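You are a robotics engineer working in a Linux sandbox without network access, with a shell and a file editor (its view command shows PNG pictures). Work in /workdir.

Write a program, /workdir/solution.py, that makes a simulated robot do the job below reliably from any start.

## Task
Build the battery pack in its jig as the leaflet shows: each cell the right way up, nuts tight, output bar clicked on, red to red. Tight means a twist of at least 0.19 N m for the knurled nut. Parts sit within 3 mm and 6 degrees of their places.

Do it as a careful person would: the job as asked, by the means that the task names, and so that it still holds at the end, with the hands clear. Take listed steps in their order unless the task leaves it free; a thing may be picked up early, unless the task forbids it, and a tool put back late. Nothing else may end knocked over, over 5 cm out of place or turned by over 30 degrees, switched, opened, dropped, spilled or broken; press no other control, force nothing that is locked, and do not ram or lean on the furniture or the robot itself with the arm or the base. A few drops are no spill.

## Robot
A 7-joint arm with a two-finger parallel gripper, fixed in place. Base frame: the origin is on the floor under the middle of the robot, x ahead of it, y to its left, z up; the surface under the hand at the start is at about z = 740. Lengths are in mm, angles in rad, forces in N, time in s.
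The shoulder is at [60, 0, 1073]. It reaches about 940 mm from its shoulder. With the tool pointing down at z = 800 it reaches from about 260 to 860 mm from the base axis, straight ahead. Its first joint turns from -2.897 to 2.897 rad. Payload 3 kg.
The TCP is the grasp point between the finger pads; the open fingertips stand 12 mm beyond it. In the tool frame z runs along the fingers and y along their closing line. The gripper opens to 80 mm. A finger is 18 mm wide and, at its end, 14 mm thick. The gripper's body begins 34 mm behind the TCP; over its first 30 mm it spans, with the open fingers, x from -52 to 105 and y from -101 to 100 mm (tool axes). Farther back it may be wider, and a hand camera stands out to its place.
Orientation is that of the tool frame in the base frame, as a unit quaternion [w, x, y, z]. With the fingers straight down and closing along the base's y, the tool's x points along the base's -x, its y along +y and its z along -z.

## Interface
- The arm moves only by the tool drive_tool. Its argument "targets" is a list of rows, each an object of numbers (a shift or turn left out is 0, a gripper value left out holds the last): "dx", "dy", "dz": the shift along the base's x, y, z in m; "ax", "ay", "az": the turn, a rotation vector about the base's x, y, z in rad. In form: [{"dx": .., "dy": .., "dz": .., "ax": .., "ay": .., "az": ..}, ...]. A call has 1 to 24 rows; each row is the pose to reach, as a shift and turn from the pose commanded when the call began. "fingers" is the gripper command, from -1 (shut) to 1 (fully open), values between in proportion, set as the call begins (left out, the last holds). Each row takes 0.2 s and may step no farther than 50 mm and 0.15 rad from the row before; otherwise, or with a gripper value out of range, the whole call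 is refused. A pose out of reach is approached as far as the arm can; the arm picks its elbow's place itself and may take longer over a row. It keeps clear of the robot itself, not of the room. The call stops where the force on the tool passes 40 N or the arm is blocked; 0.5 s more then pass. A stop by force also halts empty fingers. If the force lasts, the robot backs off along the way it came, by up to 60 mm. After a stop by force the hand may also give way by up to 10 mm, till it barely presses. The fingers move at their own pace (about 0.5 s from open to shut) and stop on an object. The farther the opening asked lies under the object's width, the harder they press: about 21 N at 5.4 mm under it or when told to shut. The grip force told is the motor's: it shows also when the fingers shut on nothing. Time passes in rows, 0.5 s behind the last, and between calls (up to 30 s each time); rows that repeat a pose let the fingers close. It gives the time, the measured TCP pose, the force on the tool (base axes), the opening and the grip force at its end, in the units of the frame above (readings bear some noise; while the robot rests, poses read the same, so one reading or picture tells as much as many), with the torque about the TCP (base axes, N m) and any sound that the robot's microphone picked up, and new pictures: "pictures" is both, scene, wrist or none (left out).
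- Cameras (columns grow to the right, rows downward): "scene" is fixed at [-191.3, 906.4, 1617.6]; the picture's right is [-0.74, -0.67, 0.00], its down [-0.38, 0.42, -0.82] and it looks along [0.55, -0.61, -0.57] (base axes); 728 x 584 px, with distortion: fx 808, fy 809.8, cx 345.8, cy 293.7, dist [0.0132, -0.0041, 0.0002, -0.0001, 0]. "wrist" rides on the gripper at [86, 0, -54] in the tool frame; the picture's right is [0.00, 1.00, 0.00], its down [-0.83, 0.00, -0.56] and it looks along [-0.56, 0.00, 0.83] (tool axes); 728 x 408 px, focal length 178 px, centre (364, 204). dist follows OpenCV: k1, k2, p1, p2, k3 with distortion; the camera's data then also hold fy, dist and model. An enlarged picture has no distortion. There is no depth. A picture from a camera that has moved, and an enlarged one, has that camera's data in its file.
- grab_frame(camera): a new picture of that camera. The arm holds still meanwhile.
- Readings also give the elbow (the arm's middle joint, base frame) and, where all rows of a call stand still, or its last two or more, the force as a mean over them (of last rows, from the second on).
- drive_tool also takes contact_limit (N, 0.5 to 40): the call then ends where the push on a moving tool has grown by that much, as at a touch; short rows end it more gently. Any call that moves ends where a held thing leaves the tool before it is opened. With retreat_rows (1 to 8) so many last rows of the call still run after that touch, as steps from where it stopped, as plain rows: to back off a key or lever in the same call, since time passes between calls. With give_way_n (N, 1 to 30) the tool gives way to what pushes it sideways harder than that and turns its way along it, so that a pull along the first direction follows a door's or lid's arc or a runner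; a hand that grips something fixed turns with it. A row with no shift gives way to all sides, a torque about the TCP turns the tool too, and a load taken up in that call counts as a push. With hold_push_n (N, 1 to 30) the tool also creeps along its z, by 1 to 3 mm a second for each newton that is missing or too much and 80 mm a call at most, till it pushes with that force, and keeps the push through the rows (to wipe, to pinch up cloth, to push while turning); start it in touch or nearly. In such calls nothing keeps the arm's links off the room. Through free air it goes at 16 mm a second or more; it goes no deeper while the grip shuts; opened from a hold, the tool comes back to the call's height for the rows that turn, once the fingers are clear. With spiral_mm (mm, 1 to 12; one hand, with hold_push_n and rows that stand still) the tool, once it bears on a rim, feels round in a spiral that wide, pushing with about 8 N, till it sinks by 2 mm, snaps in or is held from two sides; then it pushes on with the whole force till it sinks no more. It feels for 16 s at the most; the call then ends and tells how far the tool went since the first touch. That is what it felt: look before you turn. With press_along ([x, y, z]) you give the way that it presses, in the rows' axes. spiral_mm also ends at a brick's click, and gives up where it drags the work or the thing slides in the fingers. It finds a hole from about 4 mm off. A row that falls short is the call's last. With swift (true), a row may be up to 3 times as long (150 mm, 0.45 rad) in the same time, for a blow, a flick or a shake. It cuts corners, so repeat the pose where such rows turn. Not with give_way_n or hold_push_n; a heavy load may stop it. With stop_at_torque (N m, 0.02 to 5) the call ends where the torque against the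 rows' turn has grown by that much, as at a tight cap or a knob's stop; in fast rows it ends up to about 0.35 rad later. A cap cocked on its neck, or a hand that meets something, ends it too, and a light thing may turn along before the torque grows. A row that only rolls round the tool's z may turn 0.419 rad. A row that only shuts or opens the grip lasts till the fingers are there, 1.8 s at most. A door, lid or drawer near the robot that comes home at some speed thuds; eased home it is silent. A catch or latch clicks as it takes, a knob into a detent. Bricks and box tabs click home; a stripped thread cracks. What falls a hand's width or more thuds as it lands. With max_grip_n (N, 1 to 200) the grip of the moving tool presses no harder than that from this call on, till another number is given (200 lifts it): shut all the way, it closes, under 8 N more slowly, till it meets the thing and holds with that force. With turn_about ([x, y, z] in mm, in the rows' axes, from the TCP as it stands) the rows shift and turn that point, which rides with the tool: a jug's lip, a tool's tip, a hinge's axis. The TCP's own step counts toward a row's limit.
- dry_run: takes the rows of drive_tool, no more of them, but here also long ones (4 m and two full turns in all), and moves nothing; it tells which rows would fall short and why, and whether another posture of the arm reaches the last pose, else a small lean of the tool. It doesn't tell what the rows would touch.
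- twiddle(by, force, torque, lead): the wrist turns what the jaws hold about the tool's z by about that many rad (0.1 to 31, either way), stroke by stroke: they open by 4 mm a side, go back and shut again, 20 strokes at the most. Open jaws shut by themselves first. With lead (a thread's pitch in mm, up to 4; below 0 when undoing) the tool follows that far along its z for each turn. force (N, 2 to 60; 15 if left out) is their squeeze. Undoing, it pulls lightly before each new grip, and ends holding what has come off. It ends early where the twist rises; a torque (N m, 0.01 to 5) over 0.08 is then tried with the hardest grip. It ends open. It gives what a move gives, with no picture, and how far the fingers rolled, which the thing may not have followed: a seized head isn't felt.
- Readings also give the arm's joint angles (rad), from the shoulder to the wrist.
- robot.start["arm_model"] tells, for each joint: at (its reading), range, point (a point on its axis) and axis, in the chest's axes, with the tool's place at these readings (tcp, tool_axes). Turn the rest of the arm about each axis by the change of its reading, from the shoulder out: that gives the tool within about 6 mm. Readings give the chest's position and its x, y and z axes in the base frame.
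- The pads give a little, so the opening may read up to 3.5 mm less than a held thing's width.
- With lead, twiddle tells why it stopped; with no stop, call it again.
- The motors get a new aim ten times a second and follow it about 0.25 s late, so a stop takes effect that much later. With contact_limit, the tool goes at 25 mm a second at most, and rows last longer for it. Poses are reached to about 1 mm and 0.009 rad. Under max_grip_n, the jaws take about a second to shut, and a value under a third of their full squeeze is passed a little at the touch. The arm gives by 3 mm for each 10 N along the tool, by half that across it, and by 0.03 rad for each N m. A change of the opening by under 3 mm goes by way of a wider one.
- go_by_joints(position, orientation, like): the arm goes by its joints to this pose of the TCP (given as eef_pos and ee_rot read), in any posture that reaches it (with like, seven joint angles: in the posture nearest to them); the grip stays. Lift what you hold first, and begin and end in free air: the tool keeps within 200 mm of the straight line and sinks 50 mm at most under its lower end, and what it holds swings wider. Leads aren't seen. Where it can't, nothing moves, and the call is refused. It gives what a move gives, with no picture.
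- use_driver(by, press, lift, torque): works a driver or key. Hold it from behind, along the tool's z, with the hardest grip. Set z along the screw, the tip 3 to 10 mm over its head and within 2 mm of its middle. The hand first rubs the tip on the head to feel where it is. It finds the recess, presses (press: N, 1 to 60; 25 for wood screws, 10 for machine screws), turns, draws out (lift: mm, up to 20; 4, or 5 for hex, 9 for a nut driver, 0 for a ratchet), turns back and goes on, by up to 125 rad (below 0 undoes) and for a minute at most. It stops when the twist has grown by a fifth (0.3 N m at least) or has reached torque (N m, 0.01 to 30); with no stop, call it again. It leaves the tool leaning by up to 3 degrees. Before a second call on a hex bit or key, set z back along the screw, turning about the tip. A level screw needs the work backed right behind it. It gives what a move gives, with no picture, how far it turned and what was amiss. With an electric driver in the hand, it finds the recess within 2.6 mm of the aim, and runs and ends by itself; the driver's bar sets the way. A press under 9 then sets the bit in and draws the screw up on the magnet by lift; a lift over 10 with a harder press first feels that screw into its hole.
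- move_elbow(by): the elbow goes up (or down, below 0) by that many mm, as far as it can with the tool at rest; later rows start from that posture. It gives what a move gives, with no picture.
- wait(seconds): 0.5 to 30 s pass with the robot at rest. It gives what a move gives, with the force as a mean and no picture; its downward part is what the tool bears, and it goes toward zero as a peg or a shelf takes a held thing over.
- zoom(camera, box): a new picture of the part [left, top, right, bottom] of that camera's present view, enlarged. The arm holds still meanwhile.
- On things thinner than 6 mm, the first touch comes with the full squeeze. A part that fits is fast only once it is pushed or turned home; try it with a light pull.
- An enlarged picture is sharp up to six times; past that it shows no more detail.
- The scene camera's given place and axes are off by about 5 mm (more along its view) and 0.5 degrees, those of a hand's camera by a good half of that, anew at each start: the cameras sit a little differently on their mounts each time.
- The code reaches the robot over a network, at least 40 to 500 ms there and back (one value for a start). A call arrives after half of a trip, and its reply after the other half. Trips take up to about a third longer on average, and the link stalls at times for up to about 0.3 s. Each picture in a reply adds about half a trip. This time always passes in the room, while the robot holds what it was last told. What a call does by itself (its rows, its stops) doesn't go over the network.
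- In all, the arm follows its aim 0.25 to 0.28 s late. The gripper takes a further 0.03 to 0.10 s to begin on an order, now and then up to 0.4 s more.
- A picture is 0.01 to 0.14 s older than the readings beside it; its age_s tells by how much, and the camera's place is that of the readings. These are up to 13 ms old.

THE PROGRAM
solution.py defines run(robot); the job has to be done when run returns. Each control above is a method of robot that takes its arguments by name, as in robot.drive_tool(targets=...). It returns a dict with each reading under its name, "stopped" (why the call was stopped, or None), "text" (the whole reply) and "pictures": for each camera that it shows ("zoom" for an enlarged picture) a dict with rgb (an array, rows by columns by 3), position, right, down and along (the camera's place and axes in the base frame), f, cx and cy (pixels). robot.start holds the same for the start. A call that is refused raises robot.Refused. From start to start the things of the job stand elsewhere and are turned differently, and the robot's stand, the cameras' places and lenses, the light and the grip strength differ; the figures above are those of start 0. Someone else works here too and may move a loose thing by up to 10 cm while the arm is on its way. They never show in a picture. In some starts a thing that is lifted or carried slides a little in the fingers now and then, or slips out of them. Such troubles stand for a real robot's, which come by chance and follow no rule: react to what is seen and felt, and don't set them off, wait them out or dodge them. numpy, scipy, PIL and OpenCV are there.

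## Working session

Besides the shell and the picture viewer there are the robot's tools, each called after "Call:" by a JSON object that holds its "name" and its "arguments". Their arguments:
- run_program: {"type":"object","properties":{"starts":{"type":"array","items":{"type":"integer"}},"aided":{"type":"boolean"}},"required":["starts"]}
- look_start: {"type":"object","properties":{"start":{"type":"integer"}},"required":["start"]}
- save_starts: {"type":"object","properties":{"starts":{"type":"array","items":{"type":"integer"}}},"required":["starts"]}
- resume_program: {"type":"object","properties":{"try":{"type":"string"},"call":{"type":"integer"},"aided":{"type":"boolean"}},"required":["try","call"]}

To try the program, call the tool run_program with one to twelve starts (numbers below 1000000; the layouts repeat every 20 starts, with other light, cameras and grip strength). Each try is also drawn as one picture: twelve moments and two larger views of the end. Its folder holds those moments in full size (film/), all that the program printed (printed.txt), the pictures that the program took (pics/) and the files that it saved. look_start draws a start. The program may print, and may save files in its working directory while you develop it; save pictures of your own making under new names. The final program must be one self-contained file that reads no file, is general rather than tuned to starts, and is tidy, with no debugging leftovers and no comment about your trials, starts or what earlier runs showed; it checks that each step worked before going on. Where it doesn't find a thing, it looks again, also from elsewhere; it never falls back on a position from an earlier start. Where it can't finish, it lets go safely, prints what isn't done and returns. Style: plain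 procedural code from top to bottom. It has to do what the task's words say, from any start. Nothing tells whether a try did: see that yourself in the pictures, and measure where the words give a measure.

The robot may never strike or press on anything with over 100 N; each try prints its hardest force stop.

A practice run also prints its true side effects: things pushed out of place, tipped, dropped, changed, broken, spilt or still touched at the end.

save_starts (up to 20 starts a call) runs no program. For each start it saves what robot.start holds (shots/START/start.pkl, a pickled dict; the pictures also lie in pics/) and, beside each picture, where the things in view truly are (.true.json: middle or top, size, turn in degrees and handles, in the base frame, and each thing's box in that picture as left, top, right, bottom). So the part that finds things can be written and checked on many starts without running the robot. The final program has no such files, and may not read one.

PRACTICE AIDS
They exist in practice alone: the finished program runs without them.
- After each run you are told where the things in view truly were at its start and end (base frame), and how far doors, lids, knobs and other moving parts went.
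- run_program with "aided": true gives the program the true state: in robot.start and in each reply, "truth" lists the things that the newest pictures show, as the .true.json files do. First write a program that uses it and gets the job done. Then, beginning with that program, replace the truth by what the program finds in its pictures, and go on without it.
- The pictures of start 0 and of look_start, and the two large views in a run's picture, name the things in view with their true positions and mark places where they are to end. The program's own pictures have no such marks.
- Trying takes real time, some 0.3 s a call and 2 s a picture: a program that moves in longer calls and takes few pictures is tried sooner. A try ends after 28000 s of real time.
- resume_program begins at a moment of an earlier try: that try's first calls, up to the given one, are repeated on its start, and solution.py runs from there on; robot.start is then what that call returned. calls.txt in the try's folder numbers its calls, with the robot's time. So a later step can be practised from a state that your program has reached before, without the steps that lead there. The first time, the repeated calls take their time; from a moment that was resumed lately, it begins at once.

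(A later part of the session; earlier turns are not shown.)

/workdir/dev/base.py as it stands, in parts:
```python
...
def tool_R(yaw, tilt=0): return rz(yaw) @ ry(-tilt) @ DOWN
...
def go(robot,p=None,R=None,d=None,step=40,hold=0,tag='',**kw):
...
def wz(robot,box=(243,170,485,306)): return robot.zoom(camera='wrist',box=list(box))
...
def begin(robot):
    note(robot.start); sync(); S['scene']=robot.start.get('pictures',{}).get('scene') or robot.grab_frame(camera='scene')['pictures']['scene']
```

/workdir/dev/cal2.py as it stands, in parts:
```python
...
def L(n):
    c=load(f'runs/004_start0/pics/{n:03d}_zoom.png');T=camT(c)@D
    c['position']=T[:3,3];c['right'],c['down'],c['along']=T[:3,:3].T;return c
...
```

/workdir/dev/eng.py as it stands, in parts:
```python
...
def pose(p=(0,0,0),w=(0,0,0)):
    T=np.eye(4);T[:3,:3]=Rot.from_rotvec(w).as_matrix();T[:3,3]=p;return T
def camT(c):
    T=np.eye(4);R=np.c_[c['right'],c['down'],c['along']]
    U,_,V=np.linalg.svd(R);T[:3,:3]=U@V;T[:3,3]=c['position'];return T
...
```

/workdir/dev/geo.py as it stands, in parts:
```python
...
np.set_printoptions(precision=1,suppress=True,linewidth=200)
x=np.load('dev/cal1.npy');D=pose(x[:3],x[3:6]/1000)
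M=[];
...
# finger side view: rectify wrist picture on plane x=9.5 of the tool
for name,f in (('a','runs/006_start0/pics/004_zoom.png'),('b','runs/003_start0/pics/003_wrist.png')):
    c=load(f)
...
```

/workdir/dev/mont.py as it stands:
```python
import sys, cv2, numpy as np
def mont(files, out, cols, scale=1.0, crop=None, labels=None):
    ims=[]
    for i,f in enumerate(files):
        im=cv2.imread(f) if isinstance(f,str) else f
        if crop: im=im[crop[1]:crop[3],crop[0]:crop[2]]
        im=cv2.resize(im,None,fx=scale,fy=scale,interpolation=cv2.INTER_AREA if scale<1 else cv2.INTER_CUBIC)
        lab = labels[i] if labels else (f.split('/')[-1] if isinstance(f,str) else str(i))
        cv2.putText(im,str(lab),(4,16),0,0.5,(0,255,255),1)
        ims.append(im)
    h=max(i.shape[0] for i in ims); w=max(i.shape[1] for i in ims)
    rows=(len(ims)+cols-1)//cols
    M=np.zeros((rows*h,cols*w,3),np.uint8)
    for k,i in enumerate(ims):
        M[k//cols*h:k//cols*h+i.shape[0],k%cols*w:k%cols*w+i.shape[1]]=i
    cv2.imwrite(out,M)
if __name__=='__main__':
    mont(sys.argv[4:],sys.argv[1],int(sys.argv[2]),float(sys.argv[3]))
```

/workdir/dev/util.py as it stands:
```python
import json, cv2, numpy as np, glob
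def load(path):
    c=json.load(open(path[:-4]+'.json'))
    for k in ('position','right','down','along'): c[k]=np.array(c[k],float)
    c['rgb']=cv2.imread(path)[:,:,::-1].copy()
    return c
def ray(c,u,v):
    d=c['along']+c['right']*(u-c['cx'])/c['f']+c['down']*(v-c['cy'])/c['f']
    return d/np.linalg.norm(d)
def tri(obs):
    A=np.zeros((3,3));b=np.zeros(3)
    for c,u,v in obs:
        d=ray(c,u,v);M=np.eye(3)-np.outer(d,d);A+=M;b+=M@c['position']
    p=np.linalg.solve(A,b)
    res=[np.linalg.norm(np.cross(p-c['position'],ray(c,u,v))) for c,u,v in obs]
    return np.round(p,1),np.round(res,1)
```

View /workdir/dev/m1.png

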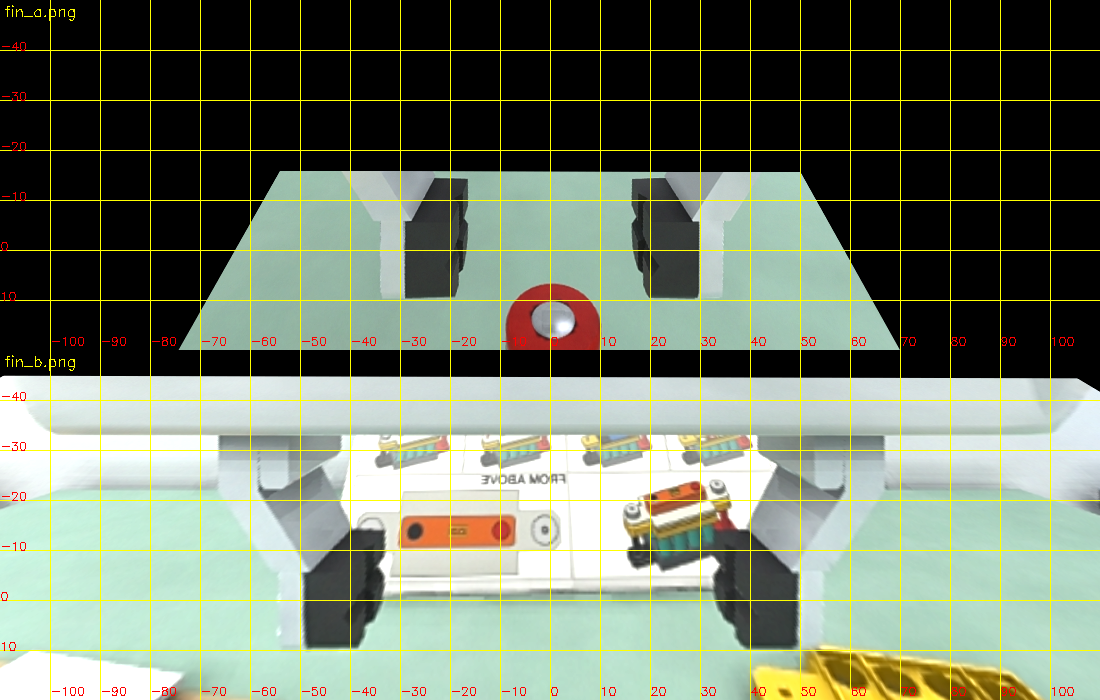

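View /workdir/dev/m2.png

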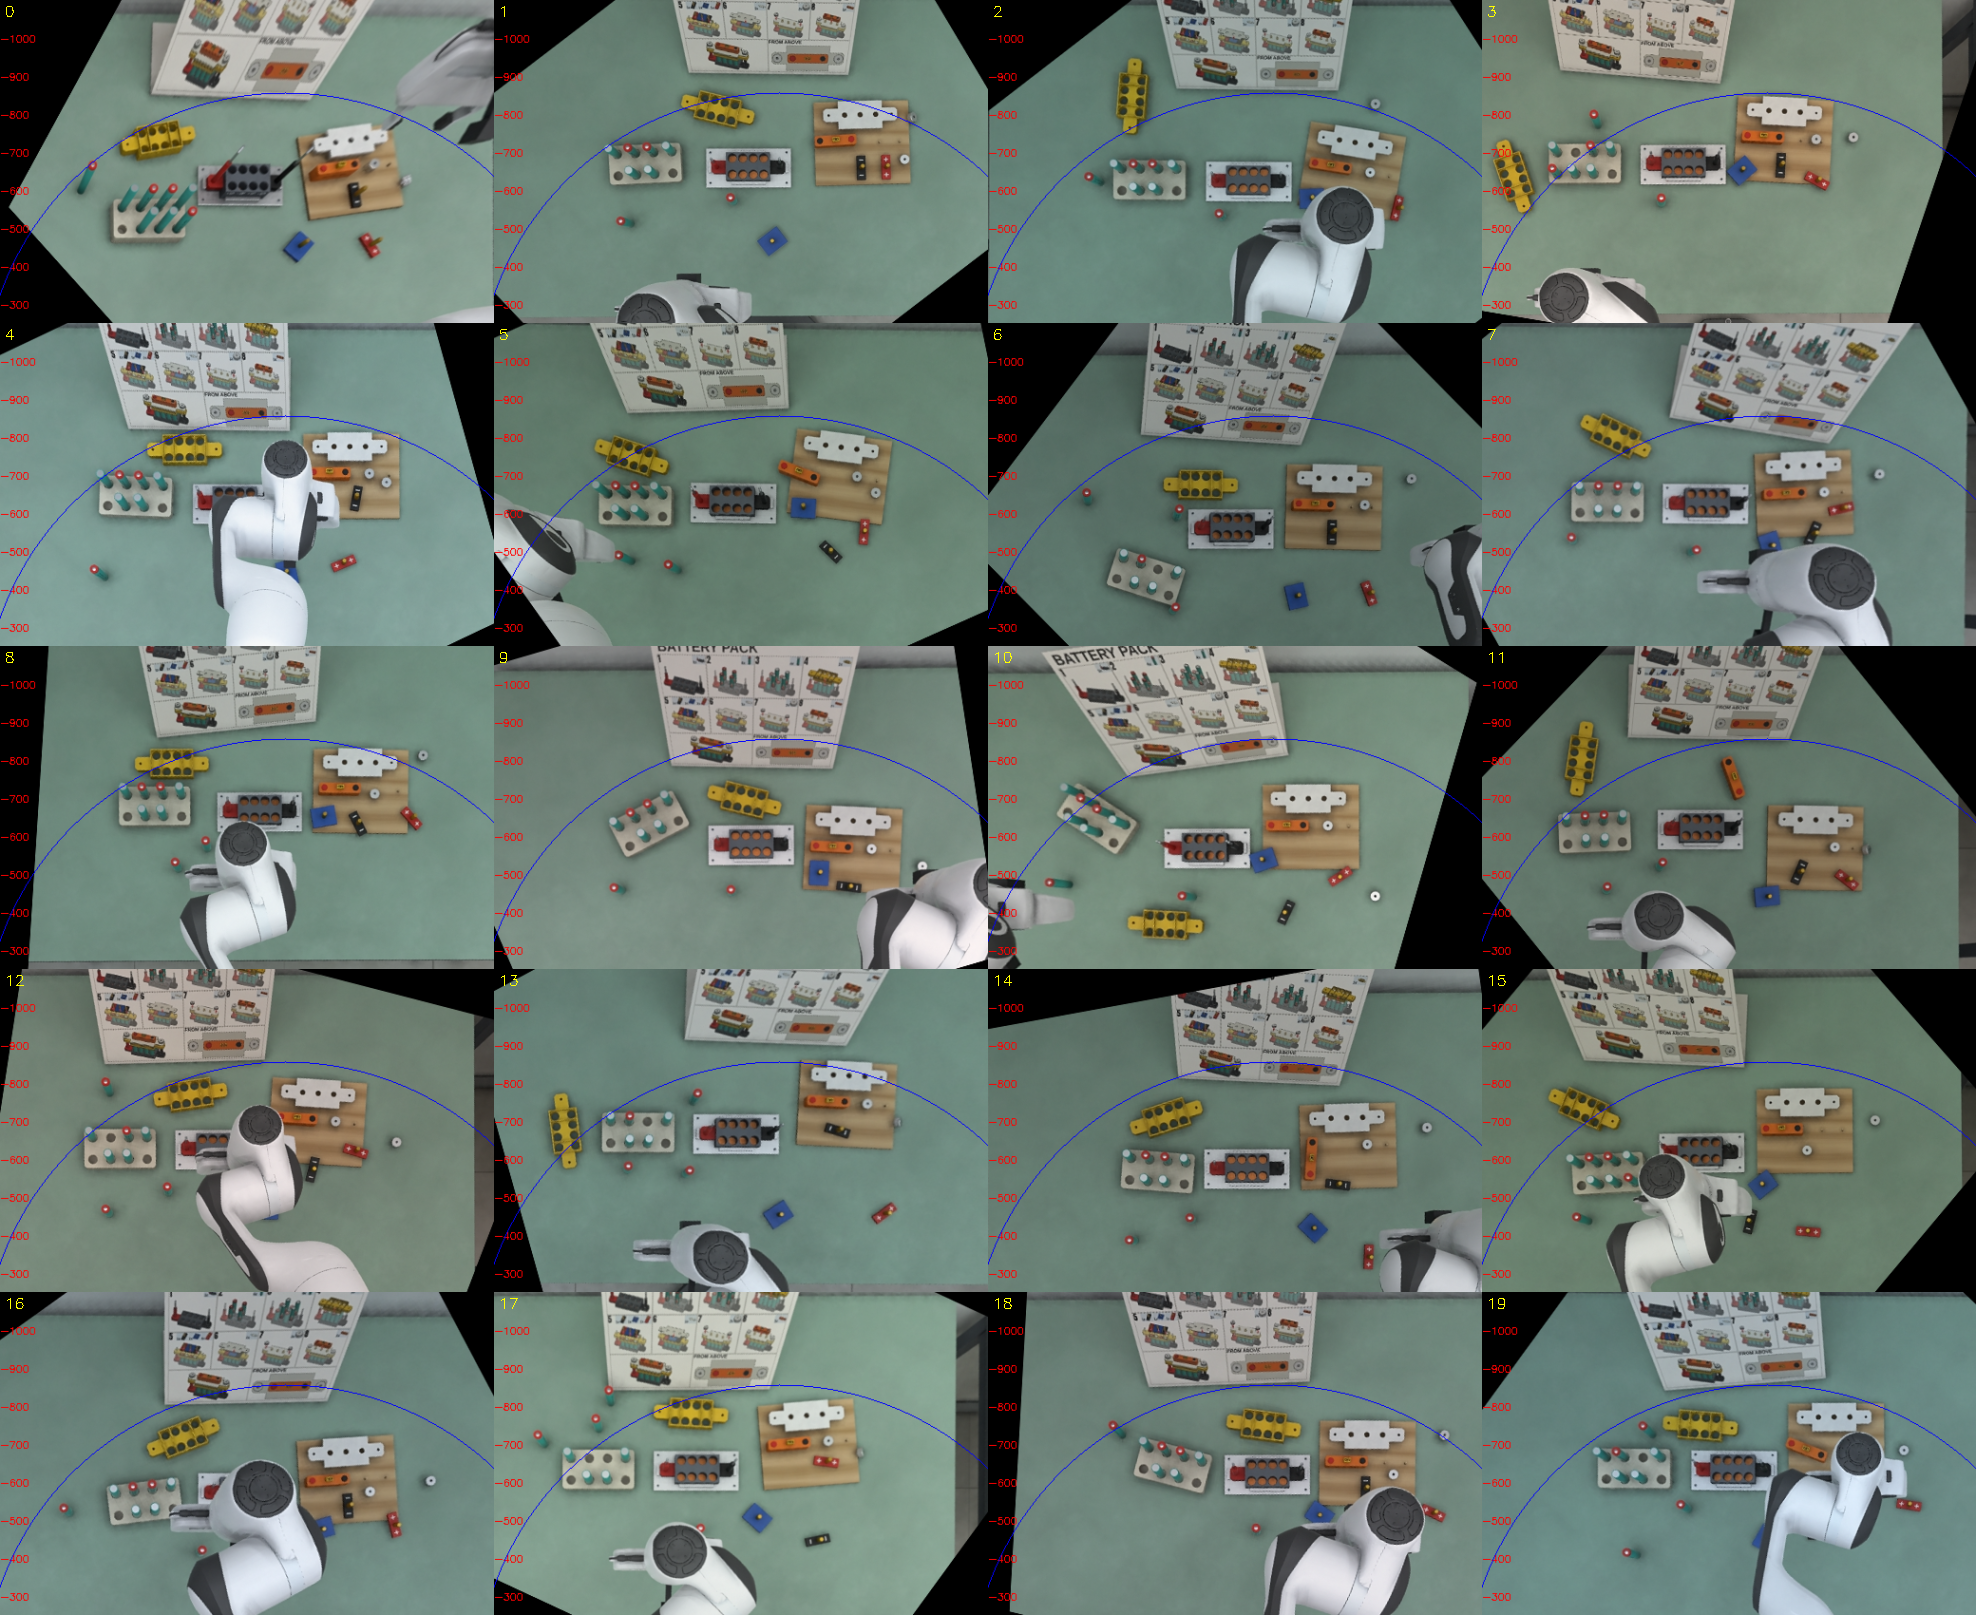

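```bash
cd /workdir; cat > dev/geo2.py <<'EOF'
import sys; sys.path.insert(0,'dev')
from util import *; from eng import *
from mont import mont
np.set_printoptions(precision=1,suppress=True,linewidth=200)
x=np.load('dev/cal1.npy');D=pose(x[:3],x[3:6]/1000)
def L(n,run='004_start0',kind='zoom'):
    c=load(f'runs/{run}/pics/{n:03d}_{kind}.png');T=camT(c)@D
    c['position']=T[:3,3];c['right'],c['down'],c['along']=T[:3,:3].T;return c
def rectv(c,T,a,b,res,grid):
    U,V=np.meshgrid(np.arange(-a,a,res),np.arange(-b,b,res))
    P=app(T,np.c_[U.ravel(),V.ravel(),np.zeros(U.size)])
    uv=pix(c,app(np.linalg.inv(camT(c)),P)).astype(np.float32)-0.5
    im=cv2.remap(c['rgb'][:,:,::-1],uv[:,0].reshape(U.shape),uv[:,1].reshape(U.shape),cv2.INTER_CUBIC)
    im=cv2.convertScaleAbs(im,alpha=1.3); o=im.copy()
    for u in np.arange(-(a//grid)*grid,a,grid): cv2.line(o,(int((u+a)/res),0),(int((u+a)/res),9999),(0,255,255),1); cv2.putText(im,str(int(u)),(int((u+a)/res),im.shape[0]-3),0,0.35,(255,255,255))
    for v in np.arange(-(b//grid)*grid,b,grid): cv2.line(o,(0,int((v+b)/res)),(9999,int((v+b)/res)),(0,255,255),1); cv2.putText(im,str(int(v)),(0,int((v+b)/res)),0,0.35,(255,255,255))
    return cv2.addWeighted(im,0.7,o,0.3,0)
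if __name__=='__main__':
    ims=[]
    ims.append(rectv(L(96),pose((465.01,-222.88,746),(0,0,np.radians(-58.44+90))),40,18,0.1,5))
    ims.append(rectv(L(57),pose((592.77,-176.18,752),(0,0,np.radians(-81.44+90))),40,18,0.1,5))
    side=pose((0,0,0),(0,0,0));side[:3,:3]=np.c_[[0,1,0],[0,0,-1],[-1,0,0]]
    T=side.copy();T[:3,3]=(620.75,119.9,797); ims.append(rectv(L(4,'003_start0'),T,120,60,0.3,10))
    ims.append(rectv(L(12,'003_start0'),pose((620.75,119.9,745),(0,0,1.5688)),120,60,0.3,10))
    ims.append(rectv(L(12,'003_start0'),pose((620.75,119.9,755),(0,0,1.5688)),120,60,0.3,10))
    ims.append(rectv(L(43),pose((650.88,-113.74,774.5),(0,0,np.radians(-81.44))),40,18,0.1,5))
    mont(ims,'dev/m1.png',2)
    a,b,c=L(110),L(113),L(117)
    s=0.8
    print('rack hole',tri([(b,(1138-582)/s,(801-652)/s),(c,(1432-1164)/s,(947-652)/s)]))
    w=[L(n,'003_start0','wrist') for n in (3,11,38,56)]
    mont([cv2.resize(v['rgb'][:,:,::-1],None,fx=1.3,fy=1.3) for v in w],'dev/m2.png',2)
EOF
python3 dev/geo2.py
```

```text
rack hole (array([492.4, 440. , 756.8]), array([0.1, 0.1]))
```

View /workdir/dev/m1.png

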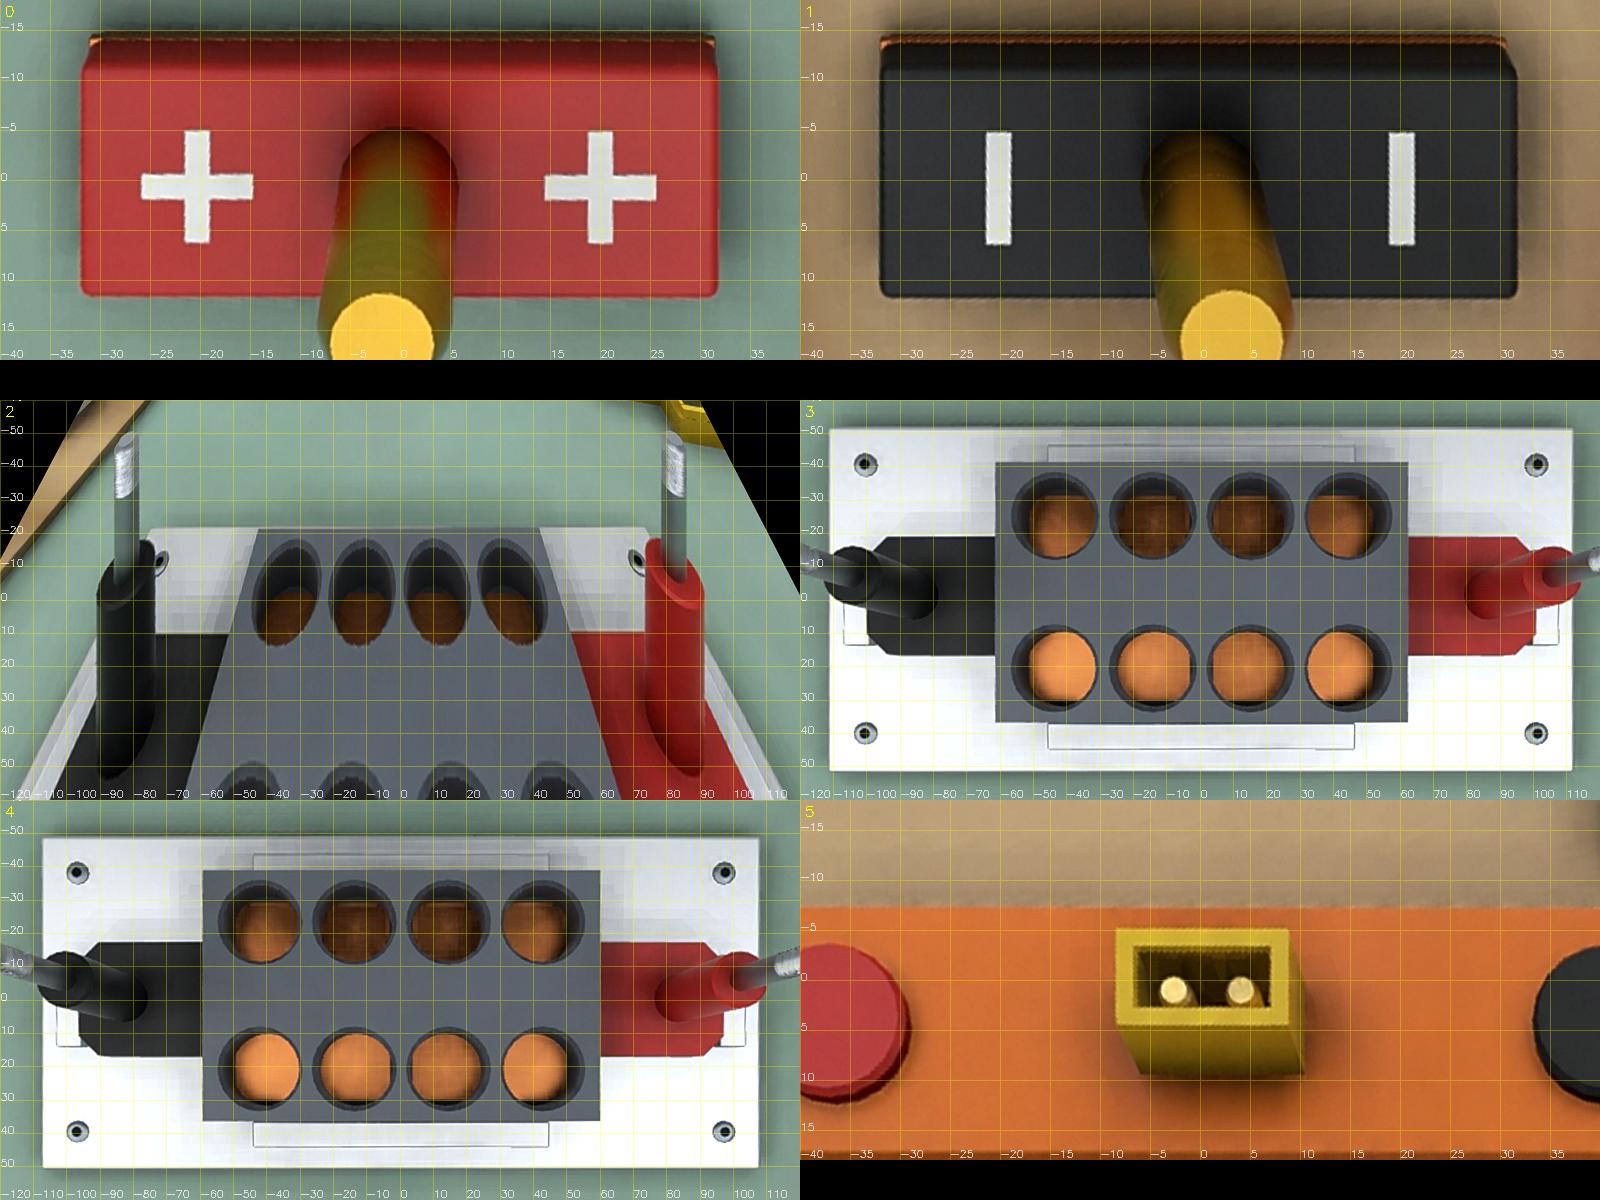

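```bash
cd /workdir; cat dev/base.py > solution.py; cat >> solution.py <<'EOF'
def run(robot):
    begin(robot)
    for az in np.radians([-25,8,40]):
        go(robot,[60+629*np.cos(az),629*np.sin(az),1116],tool_R(az,-0.26),hold=1)
        wz(robot,(121,0,607,272))
EOF
```

```text
(no output)
```

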